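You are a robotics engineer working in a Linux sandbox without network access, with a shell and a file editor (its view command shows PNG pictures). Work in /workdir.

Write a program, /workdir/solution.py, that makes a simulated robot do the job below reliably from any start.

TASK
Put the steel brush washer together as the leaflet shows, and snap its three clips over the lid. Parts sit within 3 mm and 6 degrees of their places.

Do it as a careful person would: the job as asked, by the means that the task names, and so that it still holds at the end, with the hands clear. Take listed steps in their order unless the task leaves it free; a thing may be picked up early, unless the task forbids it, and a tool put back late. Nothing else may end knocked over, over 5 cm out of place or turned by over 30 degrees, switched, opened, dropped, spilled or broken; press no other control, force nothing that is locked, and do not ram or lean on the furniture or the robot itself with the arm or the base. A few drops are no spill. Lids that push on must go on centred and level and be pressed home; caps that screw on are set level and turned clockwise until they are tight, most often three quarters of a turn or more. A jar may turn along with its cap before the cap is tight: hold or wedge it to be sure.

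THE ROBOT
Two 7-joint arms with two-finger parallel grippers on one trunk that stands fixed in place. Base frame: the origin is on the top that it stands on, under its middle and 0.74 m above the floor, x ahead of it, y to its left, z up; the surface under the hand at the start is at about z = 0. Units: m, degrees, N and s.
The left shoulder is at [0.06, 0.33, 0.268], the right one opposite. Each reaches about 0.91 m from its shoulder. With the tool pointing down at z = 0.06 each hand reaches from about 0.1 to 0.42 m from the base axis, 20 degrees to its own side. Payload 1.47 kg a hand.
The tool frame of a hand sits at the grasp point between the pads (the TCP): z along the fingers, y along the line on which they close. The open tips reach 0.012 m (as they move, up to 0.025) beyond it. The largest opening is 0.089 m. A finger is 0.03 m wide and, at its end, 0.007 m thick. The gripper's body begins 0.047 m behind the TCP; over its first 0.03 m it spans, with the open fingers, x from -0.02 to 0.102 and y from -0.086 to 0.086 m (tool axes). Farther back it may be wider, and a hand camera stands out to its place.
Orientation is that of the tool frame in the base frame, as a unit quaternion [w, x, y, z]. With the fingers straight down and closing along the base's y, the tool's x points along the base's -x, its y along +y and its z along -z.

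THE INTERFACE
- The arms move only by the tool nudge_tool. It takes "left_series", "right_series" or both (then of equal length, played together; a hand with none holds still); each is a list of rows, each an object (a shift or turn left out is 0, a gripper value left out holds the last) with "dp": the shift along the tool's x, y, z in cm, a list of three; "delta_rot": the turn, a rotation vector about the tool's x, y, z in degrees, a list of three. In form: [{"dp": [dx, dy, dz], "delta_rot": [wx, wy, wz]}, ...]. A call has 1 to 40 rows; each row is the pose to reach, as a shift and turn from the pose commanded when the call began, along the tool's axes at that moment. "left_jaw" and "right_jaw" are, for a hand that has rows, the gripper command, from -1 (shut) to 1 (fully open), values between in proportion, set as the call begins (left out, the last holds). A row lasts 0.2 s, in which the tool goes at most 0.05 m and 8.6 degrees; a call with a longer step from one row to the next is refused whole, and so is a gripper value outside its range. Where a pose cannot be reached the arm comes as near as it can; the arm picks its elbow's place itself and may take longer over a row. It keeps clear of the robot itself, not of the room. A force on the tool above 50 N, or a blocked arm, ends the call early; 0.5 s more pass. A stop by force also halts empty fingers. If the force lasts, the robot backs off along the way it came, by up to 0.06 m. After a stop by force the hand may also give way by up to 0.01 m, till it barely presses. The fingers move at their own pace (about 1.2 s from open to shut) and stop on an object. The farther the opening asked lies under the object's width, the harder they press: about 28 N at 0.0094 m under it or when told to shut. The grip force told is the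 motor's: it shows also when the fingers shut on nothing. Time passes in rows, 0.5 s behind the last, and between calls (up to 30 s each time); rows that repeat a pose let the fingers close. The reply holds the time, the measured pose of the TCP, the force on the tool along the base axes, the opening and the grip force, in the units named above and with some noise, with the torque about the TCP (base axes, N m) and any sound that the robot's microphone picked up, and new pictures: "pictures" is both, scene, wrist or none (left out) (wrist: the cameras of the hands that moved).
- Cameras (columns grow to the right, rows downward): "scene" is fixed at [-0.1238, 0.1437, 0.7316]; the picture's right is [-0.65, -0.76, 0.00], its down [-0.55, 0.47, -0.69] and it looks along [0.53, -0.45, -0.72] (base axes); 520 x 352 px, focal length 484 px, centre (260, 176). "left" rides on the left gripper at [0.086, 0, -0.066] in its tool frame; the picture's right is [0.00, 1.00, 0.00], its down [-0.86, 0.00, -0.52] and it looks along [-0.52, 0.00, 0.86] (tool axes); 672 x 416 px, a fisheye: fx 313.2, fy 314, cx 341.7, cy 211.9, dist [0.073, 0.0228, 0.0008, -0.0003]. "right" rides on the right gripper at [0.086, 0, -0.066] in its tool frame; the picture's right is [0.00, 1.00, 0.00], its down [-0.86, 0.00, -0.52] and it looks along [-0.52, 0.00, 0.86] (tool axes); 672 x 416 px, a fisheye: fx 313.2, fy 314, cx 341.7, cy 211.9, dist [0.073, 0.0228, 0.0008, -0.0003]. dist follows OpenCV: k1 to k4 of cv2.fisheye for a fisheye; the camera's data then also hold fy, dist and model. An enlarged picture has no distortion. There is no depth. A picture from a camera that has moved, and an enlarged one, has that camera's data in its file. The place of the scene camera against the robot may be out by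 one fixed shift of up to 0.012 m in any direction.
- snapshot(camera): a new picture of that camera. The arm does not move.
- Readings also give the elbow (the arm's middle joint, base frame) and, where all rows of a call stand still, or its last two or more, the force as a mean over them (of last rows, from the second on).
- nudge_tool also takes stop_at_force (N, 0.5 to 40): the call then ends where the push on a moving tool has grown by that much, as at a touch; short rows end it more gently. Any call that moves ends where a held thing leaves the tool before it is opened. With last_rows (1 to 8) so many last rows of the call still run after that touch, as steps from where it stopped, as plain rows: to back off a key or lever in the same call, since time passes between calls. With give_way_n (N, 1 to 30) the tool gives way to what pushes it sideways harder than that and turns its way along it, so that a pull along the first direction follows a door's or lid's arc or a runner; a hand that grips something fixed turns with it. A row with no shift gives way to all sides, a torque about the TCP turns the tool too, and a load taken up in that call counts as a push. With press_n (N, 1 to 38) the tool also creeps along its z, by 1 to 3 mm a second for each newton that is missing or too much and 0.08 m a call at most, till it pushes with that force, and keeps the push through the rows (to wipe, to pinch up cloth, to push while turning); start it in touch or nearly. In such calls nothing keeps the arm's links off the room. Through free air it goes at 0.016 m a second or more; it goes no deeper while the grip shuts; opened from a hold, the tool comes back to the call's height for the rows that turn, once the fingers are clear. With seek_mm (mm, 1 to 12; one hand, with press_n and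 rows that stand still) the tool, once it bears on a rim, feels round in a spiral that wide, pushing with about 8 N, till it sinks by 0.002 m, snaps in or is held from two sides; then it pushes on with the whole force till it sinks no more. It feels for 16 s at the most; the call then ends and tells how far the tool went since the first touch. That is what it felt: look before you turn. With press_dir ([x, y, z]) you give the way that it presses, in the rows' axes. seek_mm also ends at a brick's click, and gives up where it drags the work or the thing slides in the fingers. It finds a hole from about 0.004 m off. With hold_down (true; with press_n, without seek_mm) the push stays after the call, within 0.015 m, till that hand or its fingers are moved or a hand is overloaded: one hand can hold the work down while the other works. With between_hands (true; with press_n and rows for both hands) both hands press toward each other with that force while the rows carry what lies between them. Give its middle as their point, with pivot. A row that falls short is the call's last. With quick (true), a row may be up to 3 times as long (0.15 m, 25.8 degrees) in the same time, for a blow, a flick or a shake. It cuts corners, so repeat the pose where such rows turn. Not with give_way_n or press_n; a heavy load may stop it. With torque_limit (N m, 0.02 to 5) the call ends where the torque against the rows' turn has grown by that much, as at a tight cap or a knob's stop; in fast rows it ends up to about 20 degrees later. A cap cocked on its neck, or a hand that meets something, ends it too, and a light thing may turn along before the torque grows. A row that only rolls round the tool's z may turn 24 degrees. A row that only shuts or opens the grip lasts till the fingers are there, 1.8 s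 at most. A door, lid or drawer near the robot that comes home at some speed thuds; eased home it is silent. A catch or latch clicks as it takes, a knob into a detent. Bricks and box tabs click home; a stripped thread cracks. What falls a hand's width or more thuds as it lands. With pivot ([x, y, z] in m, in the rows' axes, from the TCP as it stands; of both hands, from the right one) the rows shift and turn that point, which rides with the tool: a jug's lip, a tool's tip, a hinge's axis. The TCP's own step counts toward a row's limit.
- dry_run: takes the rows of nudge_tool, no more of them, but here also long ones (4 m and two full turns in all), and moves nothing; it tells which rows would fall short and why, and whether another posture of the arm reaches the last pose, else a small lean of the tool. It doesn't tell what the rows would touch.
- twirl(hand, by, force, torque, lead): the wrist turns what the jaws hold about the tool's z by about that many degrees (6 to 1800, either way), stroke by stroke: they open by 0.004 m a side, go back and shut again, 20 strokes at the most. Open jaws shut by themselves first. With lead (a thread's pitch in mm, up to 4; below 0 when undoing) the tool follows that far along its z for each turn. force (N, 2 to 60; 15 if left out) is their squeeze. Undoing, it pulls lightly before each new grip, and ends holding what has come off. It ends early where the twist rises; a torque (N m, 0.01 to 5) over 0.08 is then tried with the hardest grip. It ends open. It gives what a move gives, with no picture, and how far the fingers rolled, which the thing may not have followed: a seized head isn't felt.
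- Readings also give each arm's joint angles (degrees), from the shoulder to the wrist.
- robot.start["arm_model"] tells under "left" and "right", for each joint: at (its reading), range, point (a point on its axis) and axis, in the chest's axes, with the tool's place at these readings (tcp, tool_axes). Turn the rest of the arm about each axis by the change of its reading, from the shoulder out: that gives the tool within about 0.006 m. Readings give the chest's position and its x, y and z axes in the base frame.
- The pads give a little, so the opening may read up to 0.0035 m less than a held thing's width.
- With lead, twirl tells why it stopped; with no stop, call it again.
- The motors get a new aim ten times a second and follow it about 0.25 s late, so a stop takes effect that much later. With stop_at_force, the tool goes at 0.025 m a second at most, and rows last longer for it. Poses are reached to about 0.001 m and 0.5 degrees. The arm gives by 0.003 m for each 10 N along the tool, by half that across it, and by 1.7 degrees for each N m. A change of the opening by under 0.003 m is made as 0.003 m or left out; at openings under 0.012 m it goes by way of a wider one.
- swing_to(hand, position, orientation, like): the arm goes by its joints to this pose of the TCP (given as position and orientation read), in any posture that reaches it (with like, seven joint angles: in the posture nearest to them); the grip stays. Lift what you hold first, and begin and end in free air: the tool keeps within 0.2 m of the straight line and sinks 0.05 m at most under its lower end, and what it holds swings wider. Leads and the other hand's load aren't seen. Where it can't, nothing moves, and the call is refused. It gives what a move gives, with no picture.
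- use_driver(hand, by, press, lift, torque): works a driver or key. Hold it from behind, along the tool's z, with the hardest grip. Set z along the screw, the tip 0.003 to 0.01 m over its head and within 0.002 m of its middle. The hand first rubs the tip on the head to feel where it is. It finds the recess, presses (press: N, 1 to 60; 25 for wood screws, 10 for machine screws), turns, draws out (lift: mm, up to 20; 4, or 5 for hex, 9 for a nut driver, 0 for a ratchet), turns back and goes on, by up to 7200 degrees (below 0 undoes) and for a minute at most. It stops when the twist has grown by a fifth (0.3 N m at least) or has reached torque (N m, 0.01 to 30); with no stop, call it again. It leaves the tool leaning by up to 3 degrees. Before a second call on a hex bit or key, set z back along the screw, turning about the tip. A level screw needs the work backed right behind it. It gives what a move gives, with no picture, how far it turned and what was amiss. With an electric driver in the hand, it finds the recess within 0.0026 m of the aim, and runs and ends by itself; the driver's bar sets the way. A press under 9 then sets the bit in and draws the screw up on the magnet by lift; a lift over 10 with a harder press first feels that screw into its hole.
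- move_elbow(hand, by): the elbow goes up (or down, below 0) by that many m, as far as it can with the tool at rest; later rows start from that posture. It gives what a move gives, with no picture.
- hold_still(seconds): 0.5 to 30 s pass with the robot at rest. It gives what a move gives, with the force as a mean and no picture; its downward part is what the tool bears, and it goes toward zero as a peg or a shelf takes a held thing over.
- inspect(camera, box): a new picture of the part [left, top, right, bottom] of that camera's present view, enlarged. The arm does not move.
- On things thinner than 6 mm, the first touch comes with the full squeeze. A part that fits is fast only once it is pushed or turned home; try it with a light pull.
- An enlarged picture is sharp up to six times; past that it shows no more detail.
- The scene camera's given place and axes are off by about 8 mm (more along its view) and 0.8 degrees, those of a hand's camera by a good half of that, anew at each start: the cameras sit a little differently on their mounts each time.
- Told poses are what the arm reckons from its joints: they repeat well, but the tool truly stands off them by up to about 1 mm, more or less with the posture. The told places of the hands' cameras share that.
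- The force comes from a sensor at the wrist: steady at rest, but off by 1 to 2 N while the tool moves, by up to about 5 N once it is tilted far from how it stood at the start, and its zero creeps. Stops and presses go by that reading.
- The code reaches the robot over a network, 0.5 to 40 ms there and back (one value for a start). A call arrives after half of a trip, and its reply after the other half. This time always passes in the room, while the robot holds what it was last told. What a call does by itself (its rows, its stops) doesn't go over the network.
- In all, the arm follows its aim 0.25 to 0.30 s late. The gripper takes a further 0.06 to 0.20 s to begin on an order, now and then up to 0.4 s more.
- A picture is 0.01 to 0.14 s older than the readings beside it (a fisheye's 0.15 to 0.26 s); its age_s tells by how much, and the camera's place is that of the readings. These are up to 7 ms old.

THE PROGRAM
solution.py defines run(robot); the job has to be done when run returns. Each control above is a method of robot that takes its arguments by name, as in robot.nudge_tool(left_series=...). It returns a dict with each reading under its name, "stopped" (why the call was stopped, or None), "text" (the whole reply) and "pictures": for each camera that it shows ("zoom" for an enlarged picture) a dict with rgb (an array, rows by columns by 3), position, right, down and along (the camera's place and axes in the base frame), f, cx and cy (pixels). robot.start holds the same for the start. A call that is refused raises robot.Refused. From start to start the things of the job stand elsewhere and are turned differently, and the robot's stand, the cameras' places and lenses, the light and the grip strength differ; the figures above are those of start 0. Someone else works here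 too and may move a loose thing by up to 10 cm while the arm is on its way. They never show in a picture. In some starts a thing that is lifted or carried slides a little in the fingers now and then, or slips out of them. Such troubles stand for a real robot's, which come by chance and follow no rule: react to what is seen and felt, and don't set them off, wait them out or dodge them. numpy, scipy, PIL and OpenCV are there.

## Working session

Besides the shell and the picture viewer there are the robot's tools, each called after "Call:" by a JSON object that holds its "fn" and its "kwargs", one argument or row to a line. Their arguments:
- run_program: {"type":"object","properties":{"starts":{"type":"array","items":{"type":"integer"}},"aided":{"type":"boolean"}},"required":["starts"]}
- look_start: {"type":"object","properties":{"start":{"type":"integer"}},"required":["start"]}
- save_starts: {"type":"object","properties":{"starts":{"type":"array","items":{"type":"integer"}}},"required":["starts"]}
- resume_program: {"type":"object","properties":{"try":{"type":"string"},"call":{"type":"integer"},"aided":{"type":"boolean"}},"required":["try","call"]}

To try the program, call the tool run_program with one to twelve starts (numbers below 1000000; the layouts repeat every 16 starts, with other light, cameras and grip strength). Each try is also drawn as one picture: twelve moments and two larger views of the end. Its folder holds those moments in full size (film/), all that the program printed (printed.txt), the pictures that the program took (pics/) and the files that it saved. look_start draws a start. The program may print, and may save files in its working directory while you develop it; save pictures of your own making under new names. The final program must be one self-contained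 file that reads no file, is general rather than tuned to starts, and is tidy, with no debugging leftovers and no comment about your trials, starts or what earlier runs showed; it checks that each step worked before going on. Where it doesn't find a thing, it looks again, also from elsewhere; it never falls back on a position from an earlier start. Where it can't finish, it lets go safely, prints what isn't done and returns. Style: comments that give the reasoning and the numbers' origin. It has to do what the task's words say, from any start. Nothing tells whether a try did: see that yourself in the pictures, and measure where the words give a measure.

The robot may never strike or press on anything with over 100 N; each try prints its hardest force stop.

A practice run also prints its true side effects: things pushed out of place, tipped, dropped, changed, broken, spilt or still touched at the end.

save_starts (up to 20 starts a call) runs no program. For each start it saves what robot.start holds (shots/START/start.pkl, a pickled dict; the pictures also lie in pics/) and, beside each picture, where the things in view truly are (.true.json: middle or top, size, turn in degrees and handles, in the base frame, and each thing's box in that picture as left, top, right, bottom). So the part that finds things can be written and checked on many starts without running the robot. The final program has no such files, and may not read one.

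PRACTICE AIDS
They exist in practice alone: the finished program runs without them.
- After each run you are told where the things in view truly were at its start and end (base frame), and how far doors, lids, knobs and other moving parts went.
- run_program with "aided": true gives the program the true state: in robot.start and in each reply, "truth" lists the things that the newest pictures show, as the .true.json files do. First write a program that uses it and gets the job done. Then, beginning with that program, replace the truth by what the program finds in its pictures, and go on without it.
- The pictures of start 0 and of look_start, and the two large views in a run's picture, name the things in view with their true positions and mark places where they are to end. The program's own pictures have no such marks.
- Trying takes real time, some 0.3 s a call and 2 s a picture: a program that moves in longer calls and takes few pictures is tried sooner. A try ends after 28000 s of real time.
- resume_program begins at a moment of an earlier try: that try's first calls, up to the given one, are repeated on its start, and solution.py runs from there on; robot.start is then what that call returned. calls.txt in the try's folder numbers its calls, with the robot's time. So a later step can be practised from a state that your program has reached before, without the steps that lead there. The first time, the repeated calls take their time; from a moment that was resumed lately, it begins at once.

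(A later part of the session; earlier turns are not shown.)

```bash
cd /workdir && cat src/d_see.py
```

```text
# ------------------------------------------------------------------ seeing

def sample(image, uv):
    """The image's values at the pixels uv, interpolated; zero outside it."""
    flat = np.ascontiguousarray(uv.reshape(-1, uv.shape[-2], 2), np.float32)
    return cv2.remap(image, flat, None, cv2.INTER_LINEAR).reshape(uv.shape[:-1] + image.shape[2:])


class View:
    """A picture from a hand, with the camera's place and the picture's edges."""

    def __init__(self, picture, arm):
        self.picture, self.rgb = picture, picture['rgb']
        self.tool, self.opening = arm.pose, arm.opening
        self.set_mount(np.zeros(6) if arm.mount is None else arm.mount)

    def set_mount(self, mount):
        """Place the camera by a shift and a turn from where it is told to be."""
        axes = np.column_stack([self.picture[k] for k in ('right', 'down', 'along')])
        self.position, self.axes = self.picture['position'] + axes @ mount[:3], axes @ turned(mount[3:])

    def project(self, points):
        lens = self.picture
        x, y, z = np.moveaxis((points - self.position) @ self.axes, -1, 0)
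        if 'dist' in lens:
            r = np.hypot(x, y) + 1e-9
            angle = np.arctan2(r, z)
            gain = angle * np.polyval([*lens['dist'][::-1], 1], angle ** 2) / r
        else:
            gain = 1 / np.maximum(z, 1e-3)
        # The told centre counts from the picture's corner, an array from its first pixel's middle.
        return np.stack([lens['cx'] - 0.5 + lens['f'] * x * gain,
                         lens['cy'] - 0.5 + lens.get('fy', lens['f']) * y * gain], -1)

    def scale(self, point):
        """Pixels a metre at that point."""
        return self.picture['f'] / np.linalg.norm(point - self.position)

    def normals(self, points, tangents):
        along = unit(self.project(points + tangents * MM) - self.project(points))
        return np.stack([-along[..., 1], along[..., 0]], -1)

    @cached_property
    def clear(self):
        """1 where the picture shows the room, 0 on the hand's own fingers and at the border."""
        mask = np.zeros(self.rgb.shape[:2], np.uint8)
        mask[4:-4, 4:-4] = 1
        inner, tip = self.opening / 2, tip_reach(self.opening)
        # A pad, the bar on its back and the links behind it, each a millimetre oversize.
        boxes = [((-.016, .016), (inner - .001, inner + .008), (tip - .04, tip + .001)),
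                 ((-.0085, .0085), (inner, inner + .014), (tip - .04, tip - .006)),
                 ((-.02, .02), (inner - .003, inner + .03), (-.06, tip - .036))]
        for box, hand in itertools.product(boxes, (1, -1)):
            corners = np.array(list(itertools.product(*box))) * [1, hand, 1]
            uv = self.project(self.tool[0] + corners @ self.tool[1].T)
            cv2.fillConvexPoly(mask, cv2.convexHull(np.clip(uv, -9999, 9999).astype(np.int32)), 0)
        return mask.astype(np.float32)

    @cached_property
    def edges(self):
        """The colour gradient squared as a complex number, so that an edge's sign is of no account.

        It is given in units of the faintest edge that stands out from the picture's grain.
        """
        level = cv2.GaussianBlur(self.rgb.astype(np.float32), (0, 0), 0.7 if 'dist' in self.picture else 1.3)
        dx, dy = (cv2.Sobel(level, -1, *order, scale=1 / 8) for order in ((1, 0), (0, 1)))
        square = np.stack([(dx * dx - dy * dy).mean(-1), (2 * dx * dy).mean(-1)], -1)
        faintest = 12 * np.median(np.linalg.norm(square, axis=-1)) + 0.1
        return square * (self.clear / faintest)[..., None]

    @cached_property
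    def warmth(self):
        """Red against blue: about 0 for steel, 0.3 for wood, 0.65 for orange and -0.5 for blue."""
        red, _, blue = cv2.split(cv2.blur(self.rgb.astype(np.float32), (3, 3)))
        return (red - blue) / (red + blue + 10)

    @cached_property
    def levelled(self):
        """The edges with all clear ones equally strong."""
        return self.edges / (1 + np.linalg.norm(self.edges, axis=-1, keepdims=True))

    def agreement(self, points, normals, slack):
        """For each point, how well an edge runs past it within slack: from -1 to 1."""
        blur = 0.5 * slack * self.scale(points.reshape(-1, 3)[0])
        return across(sample(cv2.GaussianBlur(self.levelled, (0, 0), blur), self.project(points)), normals)

    def match(self, points, tangents, reach):
        """The pixel of the nearest clear edge within reach of each point, its normal, and if there is one."""
        uv, normals = self.project(points), self.normals(points, tangents)
        offsets = np.linspace(-1, 1, 21) * reach * self.scale(points[0])
        strength = across(sample(self.edges, uv[:, None] + normals[:, None] * offsets[:, None]), normals[:, None])
        before, here, after = strength[:, :-2], strength[:, 1:-1], strength[:, 2:]
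        peaks = (here > before) & (here >= after) & (here > 1)
        merit = peaks * np.log(np.maximum(here, 1)) * (1 - 0.7 * (offsets[1:-1] / offsets[-1]) ** 2)
        pick = np.arange(len(uv)), merit.argmax(1)
        # The top of the parabola through the peak and its neighbours.
        bend = np.minimum(before[pick] - 2 * here[pick] + after[pick], -1e-6)
        offset = offsets[1:-1][pick[1]] + (offsets[1] - offsets[0]) * (before[pick] - after[pick]) / (2 * bend)
        return uv + normals * offset[:, None], normals, peaks[pick]


def across(edges, normals):
    """The part of the squared gradient that lies along the normals, less the part square to them."""
    x, y = np.moveaxis(normals, -1, 0)
    return edges[..., 0] * (x * x - y * y) + edges[..., 1] * 2 * x * y


@dataclass
class Shape:
    """A round part in its own frame: the origin in the middle of its foot, z along its axis."""
    name: str
    bands: np.ndarray       # solid rings (inner radius, outer radius, bottom, top)
    rims: np.ndarray        # the circles that show as edges (radius, height), the plainest first
    warmth: float           # its colour just inside the first rim

    def hides(self, points, eye):
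        """Whether the part stands between the eye and each point."""
        inner, outer, bottom, top = (self.bands + np.array([1, -1, 1, -1]) * 0.2 * MM).T[:, :, None]
        ray = eye - points
        near, far = np.sort(np.clip((np.array([bottom, top]) - points[:, 2]) / (ray[:, 2] + 1e-9), 0, 1), 0)
        closest = np.clip(-np.sum(points[:, :2] * ray[:, :2], 1) / np.sum(ray[:, :2] ** 2, 1), near, far)
        r = [np.linalg.norm(points[:, :2] + ray[:, :2] * t[..., None], axis=-1) for t in (closest, near, far)]
        return ((far > near) & (r[0] < outer) & (np.maximum(r[1], r[2]) > inner)).any(0)

    def outline(self, pose, view, spacing=2 * MM, others=()):
        """Points and tangents, in the part's frame, of the edges that the view can show."""
        eye = (view.position - pose[0]) @ pose[1]
        points, tangents = [], []
        for radius, height in self.rims:
            around = np.linspace(0, 360, int(2 * np.pi * radius / spacing), endpoint=False)
            points.append(radius * slant(around) + height * UP)
            tangents.append(slant(around + 90))
        for _, radius, bottom, top in self.bands:
            # A tall band also shows the two lines along which the eye grazes it.
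            if top - bottom > 10 * MM and radius < 0.9 * np.linalg.norm(eye[:2]):
                graze = np.degrees(np.arccos(radius / np.linalg.norm(eye[:2])))
                heights = np.arange(bottom + spacing, top - spacing / 2, spacing)[:, None] * UP
                for way in (1, -1):
                    points.append(radius * slant(np.degrees(np.arctan2(eye[1], eye[0])) + way * graze) + heights)
                    tangents.append(np.tile(UP, (len(heights), 1)))
        points, tangents = np.vstack(points), np.vstack(tangents)
        world = pose[0] + points @ pose[1].T
        seen = ~self.hides(points, eye) & (sample(view.clear, view.project(world)) > 0.5)
        for shape, (p, R) in others:
            seen &= ~shape.hides((world - p) @ R, (view.position - p) @ R)
        return points[seen], tangents[seen]


def round_part(name, bands, rims, warmth=0.0):
    return Shape(name, np.array(bands) * MM, np.array(rims) * MM, warmth)


# Sizes in mm, measured in enlarged pictures.
POT = round_part('pot', [(0, 34, 0, 4), (27, 31, 4, 57), (27, 33.2, 57, 60), (30.5, 33.2, 60, 66)],
                 [(33.2, 66), (30.5, 66), (27, 60), (27, 5.5), (34, 0)])
BASKET = round_part('basket', [(0, 25.8, 0, 1), (24.6, 25.8, 0, 50)], [(26.2, 50), (24.6, 50), (25.8, 0)])
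SCRUBBER = round_part('scrubber', [(0, 22.5, 0, 4), (0, 3.5, 4, 32), (0, 6.5, 32, 44)], [(22.5, 4), (6.3, 44)], -0.5)
RING = round_part('ring', [(26, 29.8, 0, 7)], [(29.8, 7), (26, 7), (29.8, 0), (26, 0)], 0.6)
LID = round_part('lid', [(0, 25.5, 0, 7), (0, 33.1, 7, 8.5), (0, 6, 8.5, 17), (0, 10.8, 17, 28)],
                 [(33.1, 8.5), (10.7, 28), (11, 18)])
LEVEL = np.eye(3)


def grid(*axes):
    return np.stack(np.meshgrid(*axes, indexing='ij'), -1).reshape(-1, len(axes))


def span(half, step):
    return np.arange(-round(half / step), round(half / step) + 1) * step


def scores(shape, pose, view, shifts, slack, others=()):
    """How well the part agrees with the view when it is moved from the pose by each shift."""
    points, tangents = shape.outline(pose, view, max(3 * slack, 3 * MM), others)
    if len(points) < 8:
        return np.zeros(len(shifts))
    radius, height = shape.rims[0]
    top = (radius - 1.8 * MM) * slant(np.arange(0, 360, 30)) + height * UP
    points, top = pose[0] + points @ pose[1].T, pose[0] + top @ pose[1].T
    # The third of the top that suits best gives the colour, as the rest may be hidden.
    tint = np.sort(np.abs(sample(view.warmth, view.project(top + shifts[:, None])) - shape.warmth), 1)[:, 4]
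    edges = view.agreement(points + shifts[:, None], view.normals(points, tangents @ pose[1].T), slack)
    return edges.mean(1) * np.exp(-(tint / 0.35) ** 4)


def sightings(shape, views, xs, ys, allowed):
    """Places on the table where wide views seem to show the part upright: (score, point), best first."""
    places = grid(xs, ys, [0.012 if shape is RING else 0.002])
    # An outline serves for a patch of 3 cm.
    patch = np.unique(places[:, :2] // 0.03, axis=0, return_inverse=True)[1].ravel()
    each = np.zeros((len(views), len(places)))
    for k in np.unique(patch[allowed(places)]):
        here = places[patch == k]
        for score, view in zip(each, views):
            score[patch == k] = scores(shape, (here.mean(0), LEVEL), view, here - here.mean(0), 2.2 * MM)
    # Views may disagree by a centimetre, and the fingers may hide the part in one of them.
    widened = np.array([maximum_filter(score.reshape(len(xs), -1), 5).ravel() for score in each])
    score = (widened.max(0) + widened.mean(0)) / 2 + 0.01 * each.sum(0)
    score, found = np.where(allowed(places), score, 0), []
    while score.max() > 0.25 and len(found) < 5:
        found.append((score.max(), places[score.argmax()]))
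        score[np.linalg.norm(places - found[-1][1], axis=1) < 0.025] = 0
    return found


def straight_edge(views, lines, half):
    """Of lines on the table (x, y, heading), the one along which the colour steps most, and that step."""
    points = np.c_[lines[:, :2], np.zeros(len(lines))][:, None] + slant(lines[:, 2:]) * span(half, half / 15)[:, None]
    best = np.zeros(len(lines))
    for view in views:
        a, b = (view.project(points + way * 3 * MM * slant(lines[:, 2:] + 90)) for way in (1, -1))
        rgb = cv2.GaussianBlur(view.rgb.astype(np.float32), (0, 0), 1)
        hidden = sample(view.clear, a) * sample(view.clear, b) < 1
        step = np.where(hidden, np.inf, np.linalg.norm(sample(rgb, a) - sample(rgb, b), axis=-1))
        # Over two thirds of what can be seen must show the step, which a tray's edge is too short for.
        seen = np.sum(~hidden, 1)
        least = np.sort(step, 1)[np.arange(len(lines)), (0.3 * seen).astype(int)]
        best = np.maximum(best, np.where(seen > 0.45 * hidden.shape[1], least, 0))
    return lines[best.argmax()], best.max()


def search(shape, pose, view, within, deeper, others=()):
    """Move a guessed pose to where the view shows the part: within so far across and so much deeper."""
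    for half, step in ((within, 1.5 * MM), (2 * MM, 0.4 * MM)):
        # Along the line of sight only the part's size in the picture changes.
        ray = unit(pose[0] + pose[1][:, 2] * shape.rims[0, 1] - view.position)
        right = unit(np.cross(ray, view.axes[:, 1]))
        steps = grid(span(half, step), span(half, step), span(deeper, 3 * step))
        shifts = steps @ np.array([right, np.cross(ray, right), ray])
        pose = pose[0] + shifts[scores(shape, pose, view, shifts, step, others).argmax()], pose[1]
        deeper = min(deeper, 5 * MM)
    return pose


class Evidence:
    """The edges in one view that lie near a part's outline."""

    def __init__(self, shape, pose, view, reach, others=()):
        points, tangents = shape.outline(pose, view, others=others)
        self.view, self.sought = view, points
        if not len(points):
            self.points, self.pixels, self.normals = points, points[:, :2], points[:, :2]
            return
        pixels, normals, found = view.match(pose[0] + points @ pose[1].T, tangents @ pose[1].T, reach)
        self.points, self.pixels, self.normals = points[found], pixels[found], normals[found]

    def misses(self, pose):
        """How far each edge lies from the outline of the part at this pose."""
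        off = self.view.project(pose[0] + self.points @ pose[1].T) - self.pixels
        return np.sum(off * self.normals, 1) / self.view.scale(pose[0])


def solve(misses, spread):
    """The unknowns, expected within spread of zero, that make the misses least.

    An edge is good to 0.2 mm, and one far off counts little. Neighbours err alike, so
    nine of them count as one.
    """
    def residuals(x):
        off = misses(x * spread) / (0.2 * MM)
        return np.r_[np.sign(off) * np.sqrt(np.log1p(off ** 2)) / 3, x]

    return least_squares(residuals, np.zeros(len(spread)), method='lm').x * spread


def fit(shape, pose, views, spread, others=()):
    """The pose near a guess that suits the views best, and the share of its outline that they show.

    The spread says how far the guess may be out: along x, y and z, and in tilt.
    """
    def moved(x):
        return pose[0] + x[:3], turned(np.r_[x[3:], 0]) @ pose[1]

    best, spread = pose, np.r_[spread[:3], np.radians([spread[3]] * 2)]
    for reach in (1.2 * MM, 0.8 * MM, 0.6 * MM):
        found = [Evidence(shape, best, view, reach, others) for view in views]
        best = moved(solve(lambda x: np.concatenate([e.misses(moved(x)) for e in found]), spread))
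    # Each rim counts alike, since some other round thing may well match one of them.
    sought = np.concatenate([e.sought for e in found])
    close = np.concatenate([e.points[np.abs(e.misses(best)) < 0.4 * MM] for e in found])
    counts = np.array([[np.sum(np.isclose(np.hypot(*v[:, :2].T), r) & np.isclose(v[:, 2], z)) for v in (close, sought)]
                       for r, z in shape.rims])
    weight = np.minimum(counts[:, 1], 15)
    return best, np.sum(weight * counts[:, 0] / np.maximum(counts[:, 1], 1)) / max(weight.sum(), 25)


def calibrate(views, place):
    """The camera's mount and the pot's place from views of it from several sides, and the miss that is left."""
    loose = np.array([10 * MM, 10 * MM, 10 * MM, 2])
    poses = [fit(POT, search(POT, (place, LEVEL), view, 25 * MM, 14 * MM), [view], loose)[0] for view in views]
    # The mount is told to within about 5 mm and half a degree.
    spread = np.r_[[6 * MM] * 3, np.radians([0.6] * 3), [20 * MM] * 2]

    def misses(x):
        for view in views:
            view.set_mount(x[:6])
        return np.concatenate([e.misses((place + np.r_[x[6:], 0], LEVEL)) for e in found])

    found = [Evidence(POT, pose, view, 0.6 * MM) for pose, view in zip(poses, views)]
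    # The first guess is millimetres out, so at first all edges count alike.
    x = least_squares(lambda x: np.r_[misses(x * spread) / (0.6 * MM), x], np.zeros(8)).x * spread
    left = np.sqrt(np.mean(misses(x) ** 2))
    return x[:6], place + np.r_[x[6:], 0], left


# A clip hinges on the pot's side. Its arm ends in a hook, which points inward, and a red tab.
HINGE_RADIUS, HINGE_HEIGHT, CLIP_WIDTH, CLIP_OPEN = 0.0372, 0.042, 0.015, 115
CORNER, HOOK, TAB = np.array([(29.5, 0), (29.5, -8.7), (33, 8.7)]) * MM   # along the arm, and outward


def on_clip(pot, heading, angle, along, outward, aside=0.0):
    """A point of the clip at a heading round the pot, opened by an angle."""
    angle = np.radians(angle)
    radius = HINGE_RADIUS + along * np.sin(angle) + outward * np.cos(angle)
    height = HINGE_HEIGHT + along * np.cos(angle) - outward * np.sin(angle)
    return (pot + radius[..., None] * slant(heading) + height[..., None] * UP
            + np.asarray(aside)[..., None] * slant(heading + 90))


def clip_scores(view, washer, pot, headings, angles, slack):
    """How well the view agrees with a clip at each heading and angle: edges found less edges missed."""
    half = CLIP_WIDTH / 2
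    lines = [(np.r_[a, y], np.r_[b, y]) for a, b in ((CORNER / 7, CORNER), (CORNER, HOOK)) for y in (-half, half)]
    lines.append((np.r_[HOOK, -half], np.r_[HOOK, half]))
    spots, ways = [], []
    for a, b in lines:
        spots.append(np.linspace(a, b, int(np.linalg.norm(b - a) / (1.5 * MM)) + 2)[1:-1])
        ways.append(np.tile(unit(b - a), (len(spots[-1]), 1)))
    spots, ways = np.vstack(spots), np.vstack(ways)
    # Red counts for the clip on the tab, and against it just off either end of the tab.
    share, aside = grid([-0.15, 0.3, 0.5, 0.7, 0.9, 1.15], span(0.006, 0.003)).T
    tab = np.c_[CORNER + share[:, None] * (TAB - CORNER), aside]
    heading, angle = grid(headings, angles).T[:, :, None]
    points, ahead, tab = (on_clip(pot, heading, angle, *v.T) for v in (spots, spots + ways * MM, tab))
    hidden = washer.hides((points - pot).reshape(-1, 3), view.position - pot).reshape(points.shape[:2])
    seen = ~hidden * sample(view.clear, view.project(points))
    edges = view.agreement(points, view.normals(points, (ahead - points) / MM), slack)
    red = np.clip((sample(view.warmth, view.project(tab)) - 0.2) / 0.2, 0, 1) * np.where(abs(share - 0.5) < 0.5, 1, -1)
    return (np.sum(seen * (edges - 0.1), 1) + red.sum(1)).reshape(len(headings), -1)


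def read_clips(view, washer, pot, known):
    """The three clips' headings and angles. Known are those of the last look, if there was one."""
    def fitting(headings, angles, slack):
        # Grey on grey is faint, so an angle far from the expected one needs clearly better evidence.
        return np.array([clip_scores(view, washer, pot, headings + 120 * k, angles, slack)
                         - np.minimum(0.25 * np.abs(angles - expected[k]), 8) for k in range(3)])

    headings, expected = known[0][0] + np.arange(-60, 60, 2.0), known[1]
    best = fitting(headings, np.arange(1.0, CLIP_OPEN + 1, 3), 1.0 * MM).max(2).sum(0).argmax()
    headings, angles = headings[best] + span(2, 0.5), np.arange(-1.0, CLIP_OPEN + 1)
    fine = fitting(headings, angles, 0.6 * MM)
    best = fine.max(2).sum(0).argmax()
    return headings[best] + 120 * np.arange(3), angles[fine[:, best].argmax(1)]
```

```bash
cd /workdir && cat src/e_arm.py dev.py
```

```text
# ------------------------------------------------------------------ moving

FULL_OPENING = 0.0888
CAMERA_PLACE = np.array([0.086, 0.0, -0.066])   # in the tool frame
# Out of the way, each arm stands up in the plane of its own column, hand over the cards' height.
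REST = {'right': np.array([90.0, -5, -90, 70, 0, 110, 120]),
        'left': np.array([-10.0, -25, 0, 105, 0, 100, -150])}


class Arm:
    """One arm with its readings. Moves start from the measured pose, so no error adds up."""

    def __init__(self, robot, side):
        self.robot, self.side = robot, side
        self.mount = None                       # the camera's offset from its told place
        self.load, self.grip = None, None       # the part in the fingers, and its pose in the tool frame
        self.loose = 0.012                      # the opening that frees the fingers from their present work
        self.lens = robot.start['pictures'][side]
        self.read(robot.start)
        # The camera's told axes in the tool frame.
        self.camera_axes = self.R.T @ np.column_stack([self.lens[k] for k in ('right', 'down', 'along')])

    def read(self, reply):
        w, x, y, z = reply[f'{self.side}_orientation']
        self.R = Rotation.from_quat([x, y, z, w]).as_matrix()
        self.p = np.array(reply[f'{self.side}_position'])
        self.q = np.array(reply[f'{self.side}_joint angles'])
        self.force = np.array(reply[f'{self.side}_contact_force'])
        self.moment = np.array(reply[f'{self.side}_moment'])
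        self.opening = reply[f'{self.side}_grip_width']
        return reply

    @property
    def pose(self):
        return self.p, self.R

    def balls(self):
        return ball_centres(self.side, self.q[None])[0]

    def series(self, poses):
        return [{'dp': (100 * self.R.T @ (p - self.p)).tolist(),
                 'delta_rot': np.degrees(rotvec(self.R.T @ R)).tolist()} for p, R in poses]

    def steps(self, poses, pace):
        """The way through the poses, cut into rows of at most pace and 6 degrees."""
        rows = [self.pose]
        for pose in poses:
            length = max(np.linalg.norm(pose[0] - rows[-1][0]) / pace,
                         np.degrees(np.linalg.norm(rotvec(rows[-1][1].T @ pose[1]))) / 6)
            rows += between(rows[-1], pose, int(length) + 1)
        return rows[1:]

    def move(self, *poses, pace=0.025, touch=None):
        """Go through the poses. With touch, go slowly, stop at that force and tell if it did."""
        rows = self.steps(poses, pace)
        rows += [rows[-1]] * 2                  # the arm lags its aim by more than a row
        options = {} if touch is None else {'stop_at_force': touch}
        for k in range(0, len(rows), 40):
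            reply = self.read(self.robot.nudge_tool(
                **{f'{self.side}_series': self.series(rows[k:k + 40])}, **options))
            if reply['stopped']:
                if touch is None:
                    raise Stuck(reply['stopped'])
                return True
        if np.linalg.norm(self.p - poses[-1][0]) > 0.012:
            raise Stuck(f'the {self.side} arm fell short')
        return False

    def reach(self, pose):
        """Go to a nearby pose and take out the millimetre or so by which the arm misses it."""
        for _ in range(4):
            if (np.linalg.norm(self.p - pose[0]) < 0.3 * MM
                    and np.linalg.norm(rotvec(self.R.T @ pose[1])) < np.radians(0.3)):
                break
            self.move(pose, pace=0.015)

    def shift(self, by, **options):
        return self.move((self.p + by, self.R), **options)

    def jaws(self, opening):
        """Set the opening; the rows outlast the fingers' travel, 1.2 s over all, and their delay."""
        rows = 3 + int(7 * abs(opening - self.opening) / FULL_OPENING)
        self.read(self.robot.nudge_tool(**{f'{self.side}_series': [{'dp': [0, 0, 0]}] * rows,
                                           f'{self.side}_jaw': 2 * opening / FULL_OPENING - 1}))

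    def can_follow(self, poses):
        """Ask the robot, which knows its own shape best, whether rows would reach the poses."""
        reply = self.robot.dry_run(**{f'{self.side}_series': self.series(poses)})
        return 'every row is in reach' in reply['text']

    def swing(self, goal):
        """Go to a posture, in hops so short that the robot's own way stays near the straight one."""
        hops = 1 + int(np.abs(goal - self.q).max() / 70)
        for q in np.linspace(self.q, goal, hops + 1)[1:]:
            (p,), (R,) = tool_poses(link_frames(self.side, q[None]))
            x, y, z, w = Rotation.from_matrix(R).as_quat().tolist()
            try:
                reply = self.read(self.robot.swing_to(hand=self.side, position=p.tolist(),
                                                      orientation=[w, x, y, z], like=q.tolist()))
            except self.robot.Refused as refusal:
                raise Stuck(f'swing refused: {refusal}') from None
            if reply['stopped']:
                raise Stuck(reply['stopped'])

    def view(self, point=None, radius=None):
        """A picture from the hand; given a point, an enlargement of what lies within radius of it."""
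        if point is None:
            return View(self.robot.snapshot(camera=self.side)['pictures'][self.side], self)
        told = dict(self.lens, position=self.p + self.R @ CAMERA_PLACE)
        told['right'], told['down'], told['along'] = (self.R @ self.camera_axes).T
        whole = View(told, self)
        centre, half = whole.project(point), radius * whole.scale(point)
        size = np.array(whole.rgb.shape[1::-1])
        box = np.r_[np.clip(centre - half, 0, size - 40), np.clip(centre + half, 40, size)]
        return View(self.robot.inspect(camera=self.side, box=[int(v) for v in box])['pictures']['zoom'], self)


# ---- development harness (not part of the solution)
import pickle as _pk, time as _tm, traceback as _tb
np.set_printoptions(precision=2, suppress=True, linewidth=200)
_T={};_V=[];_N=[0];_run=run;_JOB=[None]
_NM={'pot':'steel brush washer','basket':'sieve basket','scrubber':'blue scrubber','ring':'orange sealing ring','lid':'brush washer lid'}
def _foot(n):
    t=_T.get(_NM[n])
    if t is None: return None
    if n=='pot':
        a=np.radians(t['yaw']-90);return np.r_[np.array(t['centre'][:2])-.0043*np.array([np.cos(a),np.sin(a)]),t['foot_top_z'][0]]
    return np.r_[t['centre'][:2],t['foot_top_z'][0]]
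def _log(*a): print('[%d]'%_N[0],*a,flush=True)
class _R:
    def __init__(s,r): s.r=r
    def __getattr__(s,k):
        f=getattr(s.r,k)
        if k in('start','Refused'): return f
        def g(**kw):
            _N[0]+=1
            try: o=f(**kw)
            except s.r.Refused as e: _log('REFUSED',k,str(e)[:200]);raise
            for x in o.get('truth',[]): _T[x['name']]=x
            if o.get('stopped'): _log('  stop:',o['stopped'][:150],*[(sd[0],np.array(o[sd+'_position'])*1e3,np.array(o[sd+'_contact_force'])) for sd in SIDES if sd+'_series' in kw or kw.get('hand')==sd])
            for l in o['text'].split('\n'):
                if 'heard' in l: _log('  ',l)
            if k=='dry_run' and 'every row is in reach' not in o['text']: _log('  dry:',o['text'][:300].replace('\n',' '))
            if 'left_series' in kw and 'right_series' in kw: _log('  both',*[np.array(o[sd+k2])*m for sd in SIDES for k2,m in(('_position',1e3),('_contact_force',1))]) if _VERB else None
            return o
        return g
_VERB=False
_view=Arm.view
def _v(s,*a):
    v=_view(s,*a);v.n=_N[0]
    _V.append(dict(n=_N[0],picture=dict(v.picture,rgb=cv2.imencode('.png',v.rgb)[1]),tool=v.tool,opening=v.opening,side=s.side,mount=s.mount,truth=dict(_T),fits=[]));v.rec=_V[-1]
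    return v
Arm.view=_v
_fit=fit
def fit(shape,pose,views,spread,others=()):
    p,sh=_fit(shape,pose,views,spread,others);f=_foot(shape.name)
    views[0].rec['fits'].append((shape.name,shape.bands,shape.rims,p,sh))
    import sys
    who=sys._getframe(1).f_code.co_name
    if who not in('calibrate','<listcomp>'): _log('  fit',who,shape.name,views[0].rec['side'][0],'%.2f'%sh,(p[0]*1e3).round(1),'tilt %.1f'%tilt(p[1]),'' if f is None else 'err %s tt %s'%(((p[0]-f)*1e3).round(1),_T[_NM[shape.name]].get('tilt')))
    return p,sh
_rc=read_clips
def read_clips(view,w,pot,known):
    h,a=_rc(view,w,pot,known);tr=[]
    for x in h:
        c=[t for k,t in _T.items() if 'clip' in k and abs((bearing(np.array(t['pivot'])-pot)-x+180)%360-180)<30]
        tr.append(c[0]['now'] if c else None)
    view.rec['clips']=(pot,h,a,known[1].copy(),tr)
    _log('  clips h %.1f'%h[0],a,'exp',known[1],'true',tr);return h,a
_cal=calibrate
def calibrate(v,p):
    m,q,l=_cal(v,p);f=_foot('pot');_log('  calib',m[:3]*1e3,np.degrees(m[3:]),'left %.2f'%(l*1e3),'' if f is None else (q-f)*1e3);return m,q,l
def _wrap(n):
    f=getattr(Job,n)
    def g(s,*a,**k):
        _JOB[0]=s
        if n=='next_step' : _pk.dump(dict(place=s.place,inside=len(s.inside),clips=s.clips,room=(s.room.wall,s.room.card),mounts={k:x.mount for k,x in s.arms.items()}),open('state_%d.pkl'%_N[0],'wb'));return f(s)
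        if n=='begin': p=a[0];_log(' plan',p.side,'cost %.2f gap %.0f'%(p.cost,p.gap*1e3),np.round(p.route.choice,0),p.joints[0].round().astype(int))
        else: _log(n,*[getattr(getattr(x,'shape',x),'name',x) for x in a if not isinstance(x,(Arm,np.ndarray,list))])
        return f(s,*a,**k)
    setattr(Job,n,g)
for _n in('next_step','begin','put_in','seat','lift_clip','snap_clip','locate','let_go','calibrate','follow_pot','set_upright'):
    if hasattr(Job,_n): _wrap(_n)
_sq=Job.squeeze
def _s(s,arms,inward):
    global _VERB;_VERB=True
    try: return _sq(s,arms,inward)
    finally: _VERB=False
Job.squeeze=_s
_STATE=None
#STATE
if _STATE:
    _init=Job.__init__
    def _i(s,r):
        _init(s,r);d=_pk.loads(_STATE);s.place=d['place'];s.inside=PARTS[:d['inside']];s.clips=d['clips'];s.room.wall,s.room.card=d['room']
        for k,m in d['mounts'].items(): s.arms[k].mount=m
    Job.__init__=_i
def run(robot):
    t0=_tm.process_time()
    for x in robot.start.get('truth',[]): _T[x['name']]=x
    try: _run(_R(robot))
    except Exception: _tb.print_exc();print(_tb.format_exc())
    _log('cpu %.0f'%(_tm.process_time()-t0))
    _pk.dump(_V,open('views.pkl','wb'))
```

```bash
cd /workdir && sed -n 1,330p src/f_job.py
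```

```text
# ------------------------------------------------------------------ the ways to do each step

RIM = 0.067             # the top of the pot, and of the ring in it
CARRY = 0.083           # a carried part's foot passes over everything on the table
LOOK = 0.135            # the TCP's height for a look, with the fingertips over the lid's knob
SEEN = 0.62             # share of its outline that a thing shows; another thing's edges give up to 0.58
TOUCH = 4               # twice the force sensor's error in motion
REACH = tip_reach(0.02)


@dataclass
class Part:
    shape: Shape
    seat: float         # the height of its foot in the pot
    tips: float         # the height of the fingertips over its foot
    loose: float        # the opening that lets it go
    tight: float        # the opening asked for to hold it
    lean: float         # how far the hand may lean


# The basket and the ring fill the pot's bore, so the fingers spread inside them. The scrubber's knob
# ends inside the basket, which fingers opened by more than 5 mm, or reaching deeper, would take along.
PARTS = [Part(BASKET, seat=0.0055, tips=0.034, loose=0.008, tight=0.030, lean=12),
         Part(SCRUBBER, seat=0.010, tips=0.037, loose=0.018, tight=0.003, lean=12),
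         Part(RING, seat=0.060, tips=0.0015, loose=0.012, tight=0.034, lean=0),
         Part(LID, seat=0.060, tips=0.015, loose=0.034, tight=0.003, lean=12)]


def washer(parts):
    """The pot with these parts in it. They lie a little off its middle, so only the lid's rims are used."""
    bands = [POT.bands] + [part.shape.bands + np.array([0, 0, 1, 1]) * part.seat for part in parts]
    rims = [part.shape.rims + [0, part.seat] for part in parts if part.shape is LID]
    return Shape('pot', np.vstack(bands), np.vstack(rims + [POT.rims[-1:] if rims else POT.rims]), 0.0)


def look_pose(point, R):
    """Stand back, so that the camera is nearly over the point and the fingers do not hide it."""
    return np.r_[point[:2] - 0.06 * R[:2, 0], LOOK], R


def look_routes(point):
    return [Route([look_pose(point, attitude(heading, lean))], abs(lean) / 20)
            for heading in range(0, 360, 20) for lean in (0, 15, -15)]


def survey_routes(camera):
    """Lean back so that the camera looks straight down, with the fingers out at the picture's far side."""
    frames = [(attitude(heading, -20), abs(heading - 180) / 90) for heading in range(0, 360, 30)]
    return [Route([(camera - R @ CAMERA_PLACE, R)], cost) for R, cost in frames]


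def calibration_routes(pot):
    """Three views, turned and at different heights, tell the camera's errors from the pot's place."""
    stops = ((0, 0.16, 0.04, 0.0), (70, 0.2, 0.03, 0.03), (140, 0.14, 0.05, -0.02))   # turn, height, back, aside
    return [Route([(np.r_[pot[:2], height] - back * slant(heading + turn) + aside * slant(heading + turn + 90),
                    attitude(heading + turn, lean)) for turn, height, back, aside in stops], abs(lean) / 20)
            for heading in range(0, 360, 20) for lean in (0, 12, -12)]


def grasp_pose(part, pose, R):
    return pose[0] + pose[1][:, 2] * part.tips - R[:, 2] * REACH, R


def raised(pose, by):
    return pose[0] + UP * by, pose[1]


def seating_poses(part, pot, R):
    held = grasp_pose(part, (pot, LEVEL), R)
    return [raised(held, CARRY), raised(held, part.seat), raised(held, CARRY), look_pose(pot, R)]


def carry_routes(side, part, pose, pot):
    """Look, take, lift, carry on an arc round the arm's own column, seat, and look again."""
    base = SHOULDER[side] * [1, 1, 0]
    start, end = (pose[0] - base) * [1, 1, 0], pot - base
    near = min(np.linalg.norm(start), np.linalg.norm(end)) < 0.21
    leans = {0, part.lean, -part.lean} if near else {0}
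    routes = []
    for heading, lean, extra in itertools.product(range(0, 360, 20), leans, (0, -60, 60)):
        swept = bearing(end) - bearing(start)
        frames = [attitude(heading + (swept + extra) * s, lean) for s in (0, 0.3, 0.65, 1)]
        grasp = grasp_pose(part, pose, frames[0])
        lifted, seating = raised(grasp, CARRY - pose[0][2]), seating_poses(part, pot, frames[3])
        # Closer to the column than 0.22 m, the arm would have to fold more than it can.
        via = [(base + UP * lifted[0][2] + slant(bearing(start) + swept * s)
                * max(0.22, np.linalg.norm(start) * (1 - s) + np.linalg.norm(end) * s), R)
               for s, R in zip((0.3, 0.65), frames[1:3])]
        routes.append(Route([look_pose(pose[0], frames[0]), raised(grasp, 0.03), grasp, lifted, *via, *seating],
                            abs(lean) / 20 + abs(extra) / 200))
    return routes


def clip_grasp(pot, heading, angle, spin, lean):
    """The pads on both sides of the clip's end, reaching 8 mm past it.

    They are set outward, and more so as the clip nears the pot, to keep off its rim and lugs.
    """
    corner = on_clip(pot, heading, np.array(angle), *CORNER)
    outward = 0.010 - 0.006 * angle / CLIP_OPEN
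    return corner + outward * slant(heading, lean + 90) + (REACH - 0.008) * slant(heading, lean), attitude(heading, lean, spin)


def turn_about_hinge(pose, pot, heading, angle):
    """A pose that rides along as the clip is turned toward shut by the angle."""
    hinge = pot + HINGE_RADIUS * slant(heading) + HINGE_HEIGHT * UP
    turn = turned(-np.radians(angle) * slant(heading + 90))
    return hinge + turn @ (pose[0] - hinge), turn @ pose[1]


def clip_routes(pot, heading, angle):
    """Look, take the clip, and turn it for as long as the hand can lean with it."""
    # The last turn aims 3 degrees into the catch, where the clip slides between the pads.
    left = angle - 4
    routes = []
    for spin, middle, most in itertools.product((0, 180), (0, -8, 8, -16, 16, -25), (40, 24)):
        sweep = left / np.ceil(left / most)
        grasp = clip_grasp(pot, heading, angle, spin, middle + sweep / 2)
        end = turn_about_hinge(grasp, pot, heading, sweep)
        look = look_pose(pot, attitude(heading, middle, spin))
        routes.append(Route([look, raised(grasp, 0.045), grasp, turn_about_hinge(grasp, pot, heading, sweep / 2),
                             end, raised(end, 0.04), look], abs(middle) / 25 + (40 - most) / 30, (spin, middle, sweep)))
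    return routes


# Where the tips of the shut fingers bear (radius, height). The pusher's tips reach 5 mm under the tab
# of a clip at its catch, so that the tab lodges under the bar on the finger's back and cannot ride up.
PUSHER, BACKER = (0.0487, 0.0687), (0.0332, 0.0625)


def paddle_pose(pot, heading, spot, stand_off, spin, lean, sideways):
    """The back of the shut fingers turned to the pot, leaning so that the two hands clear each other."""
    R = attitude(heading, lean, spin, sideways)
    tip = pot + (spot[0] + stand_off) * slant(heading) + spot[1] * UP + 0.007 * slant(heading, lean + 90)
    return tip - R[:, 2] * tip_reach(0), R


def paddle_routes(pot, heading, spot):
    routes = []
    for choice in itertools.product((90, -90), (15, 8, 25), (0, -10, 10)):
        ready = paddle_pose(pot, heading, spot, 0.012, *choice)
        routes.append(Route([raised(ready, 0.05), ready, paddle_pose(pot, heading, spot, -0.006, *choice)],
                            abs(choice[1] - 15) / 30 + abs(choice[2]) / 15, choice))
    return routes


# ------------------------------------------------------------------ the job

OTHER = {'left': 'right', 'right': 'left'}
# Pairs of camera places from which the right hand sees all the table in reach.
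SURVEYS = np.array([[(0.29, -0.39, 0.39), (0.29, -0.15, 0.39)],
                    [(0.34, -0.33, 0.42), (0.33, -0.06, 0.42)],
                    [(0.33, -0.40, 0.33), (0.26, -0.08, 0.35)]])
NEARLY_SHUT, SHUT = 14, 3       # a clip's catch begins at 7 degrees


class Job:
    def __init__(self, robot):
        self.robot = robot
        self.arms = {side: Arm(robot, side) for side in SIDES}
        # Until they are seen, wall and card are taken to be as near as they can be to the arm and the work.
        self.room = Room(-0.49, np.array([0.45, 0.0]))
        self.place = {}             # where each thing was last seen, by name
        self.inside = []            # the parts that are in the pot
        self.clips = np.arange(3) * 120.0, np.full(3, float(CLIP_OPEN))
        self.rng = np.random.default_rng(0)

    @property
    def pot(self):
        return self.place['pot'][0] * [1, 1, 0]

    # -------------------------------------------------------------- getting about

    def furnish(self):
        """Tell the planner what stands on the table."""
        shapes = [washer(self.inside)] + [part.shape for part in PARTS[len(self.inside):]]
        self.room.things = [(*self.place[shape.name][0][:2], radius, top) for shape in shapes
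                            if shape.name in self.place for _, radius, _, top in shape.bands]

    def go(self, arm, posture):
        if np.abs(arm.q - posture).max() > 8:
            for q in swing_path(self.room, arm.side, arm.q, posture, self.arms[OTHER[arm.side]].balls(), self.rng):
                arm.swing(q)

    def park(self, side):
        if np.abs(self.arms[side].q - REST[side]).max() > 15:
            self.go(self.arms[side], REST[side])

    def begin(self, plan):
        """Bring the arm to the start of a plan, and tell if the robot can follow the rest."""
        arm = self.arms[plan.side]
        self.go(arm, plan.joints[0])
        arm.move(plan.route.poses[0])
        return len(plan.route.poses) == 1 or arm.can_follow(plan.route.poses[1:])

    def visit(self, routes, sides=SIDES):
        """Begin the best of the routes, which may depend on the side; gives the arm and the route."""
        self.furnish()
        found = []
        for side in sides:
            resting = ball_centres(OTHER[side], REST[OTHER[side]][None])[0]
            offered = routes(side) if callable(routes) else routes
            best = {id(plan.route): plan for plan in plans(self.room, side, offered, self.arms[side].q, resting)[::-1]}
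            found += sorted(best.values(), key=lambda plan: plan.cost)[:4]
        for plan in sorted(found, key=lambda plan: plan.cost):
            try:
                self.park(OTHER[plan.side])
                if self.begin(plan):
                    return self.arms[plan.side], plan.route
            except Stuck as trouble:
                print(f'Trying another way: {trouble}')
        raise Stuck('no arm can get there')

    # -------------------------------------------------------------- finding things

    def survey(self, cameras):
        views = [self.visit(survey_routes(camera), ['right'])[0].view() for camera in cameras]
        # An edge worth the name steps by 15 grey levels; the table's own grain gives 3 to 8.
        (_, wall, _), step = straight_edge(views[:1], grid([0.27], np.arange(-0.9, -0.42, 0.002), [-1, 0, 1]), 0.2)
        if step > 15:
            self.room.wall = wall
        lines = grid(np.arange(0.42, 0.6, 0.002), np.arange(-0.5, -0.1, 0.05), np.arange(82, 99))
        (x, y, heading), step = straight_edge(views, lines, 0.2)
        if step > 15:
            slope = 1 / np.tan(np.radians(heading))
            self.room.card = np.array([x - slope * y, slope])
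        return views

    def leads(self, shape, views, around=None):
        """Where the views suggest the thing is: on the open table, clear of the arm's foot and the others."""
        taken = [(SHOULDER['right'], 0.09)] + [(pose[0], 0.045) for name, pose in self.place.items() if name != shape.name]

        def allowed(points):
            x, y, _ = points.T
            free = (y > self.room.wall) & (x < self.room.card[0] + self.room.card[1] * y - 0.01)
            for centre, radius in taken:
                free &= np.hypot(x - centre[0], y - centre[1]) > radius
            return free

        (x0, x1), (y0, y1) = ((0.06, 0.58), (-0.72, 0.16)) if around is None else around[:2, None] + [-0.13, 0.13]
        return [point for _, point in sightings(shape, views, np.arange(x0, x1, 0.0025), np.arange(y0, y1, 0.0025), allowed)]

    def locate(self, shape):
        """Search the table, from elsewhere if need be, and make sure with a close look."""
        for cameras in SURVEYS:
            for point in self.leads(shape, self.survey(cameras)):
                self.place[shape.name] = point, LEVEL
                try:
                    return self.look(self.visit(look_routes(point))[0], shape)
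                except Stuck:
                    continue
        self.place.pop(shape.name, None)
        raise Stuck(f'the {shape.name} is nowhere to be seen')

    def look(self, arm, shape, view=None, others=(), earlier=()):
        """Measure a thing on the table near its last place; gives the view."""
        guess = self.place[shape.name]
        # The pot stands level on the table. A part may lie on a tray, or lean on its edge.
        firm = shape.name == 'pot' and arm.mount is not None
        guess = (self.pot, LEVEL) if firm else guess
        view = view or arm.view(guess[0] + UP * shape.rims[0, 1] * 0.7, 0.09 if shape.name == 'pot' else 0.06)
        guess = search(shape, guess, view, 15 * MM, 2 * MM if firm else 14 * MM, others)
        spread = [10 * MM, 10 * MM, 1 * MM, 0.1] if firm else [10 * MM, 10 * MM, 10 * MM, 2]
        pose, share = fit(shape, guess, [view, *earlier], spread, others)
        if share < SEEN:
            raise Lost(shape)
        self.place[shape.name] = pose
        return view

    def look_at_clips(self, arm):
        shape = washer(self.inside)
        self.clips = read_clips(self.look(arm, shape), shape, self.place['pot'][0], self.clips)

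    def calibrate(self, side):
        arm, route = self.visit(calibration_routes(self.pot), [side])
        views = []
        for pose in route.poses:
            arm.move(pose)
            views.append(self.look(arm, POT))
        mount, pot, left = calibrate(views, self.pot)
        # The arm's own errors leave up to 0.3 mm; more means that the pot was moved meanwhile.
        if left > 0.6 * MM:
            raise Stuck('the views of the pot do not agree')
        arm.mount, self.place['pot'] = mount, (pot, LEVEL)

    def get_ready(self):
        for arm in self.arms.values():
            arm.jaws(0.012)
        views = self.survey(SURVEYS[0])
        # The plainest things first, so that they are not taken for the grey basket.
        for shape in (RING, SCRUBBER, POT, LID, BASKET):
            for point in self.leads(shape, views)[:1]:
                self.place[shape.name] = point, LEVEL

    # -------------------------------------------------------------- the parts

    def look_in_hand(self, arm, view):
        """Measure how the part sits in the fingers, where it may have slid or swung."""
        shape, held = arm.load.shape, compose(arm.pose, arm.grip)
        for swing in (0, 7, -7, 14, -14, 24, -24):
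            turn, pinch = turned(np.radians(swing) * arm.R[:, 1]), arm.p + arm.R[:, 2] * REACH
            guess = search(shape, (pinch + turn @ (held[0] - pinch), turn @ held[1]), view, 9 * MM, 9 * MM)
            pose, share = fit(shape, guess, [view], [5 * MM, 5 * MM, 5 * MM, 3])
            if share > SEEN:
                arm.grip = compose(inverse(arm.pose), pose)
                return pose
        arm.load = None
        raise Lost(shape)

    def take(self, arm, part, R):
        shape = part.shape
        arm.jaws(0.034 if part.tight < part.loose else part.loose)
        arm.loose = arm.opening
        first = self.look(arm, shape)
        # A second look from just over it shows that it is still there, and fixes its height.
        over = shape.bands[:, 3].max() - part.tips + 0.012
        arm.move(raised(grasp_pose(part, self.place[shape.name], R), over))
        self.look(arm, shape, earlier=[first])
        grasp = grasp_pose(part, self.place[shape.name], R)
        arm.reach(raised(grasp, over - 0.007))
        if arm.move(grasp, pace=0.003, touch=TOUCH):
            if arm.p[2] > grasp[0][2] + 2.5 * MM:
                raise Stuck(f'the fingers met something over the {shape.name}')
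            arm.shift(UP * 1 * MM)
        arm.jaws(part.tight)
        arm.load, arm.grip = part, compose(inverse(arm.pose), self.place[shape.name])
        arm.shift(UP * (CARRY - self.place[shape.name][0][2]), pace=0.015)
        self.look_in_hand(arm, arm.view(compose(arm.pose, arm.grip)[0] + UP * shape.rims[0, 1] * 0.7, 0.055))
```

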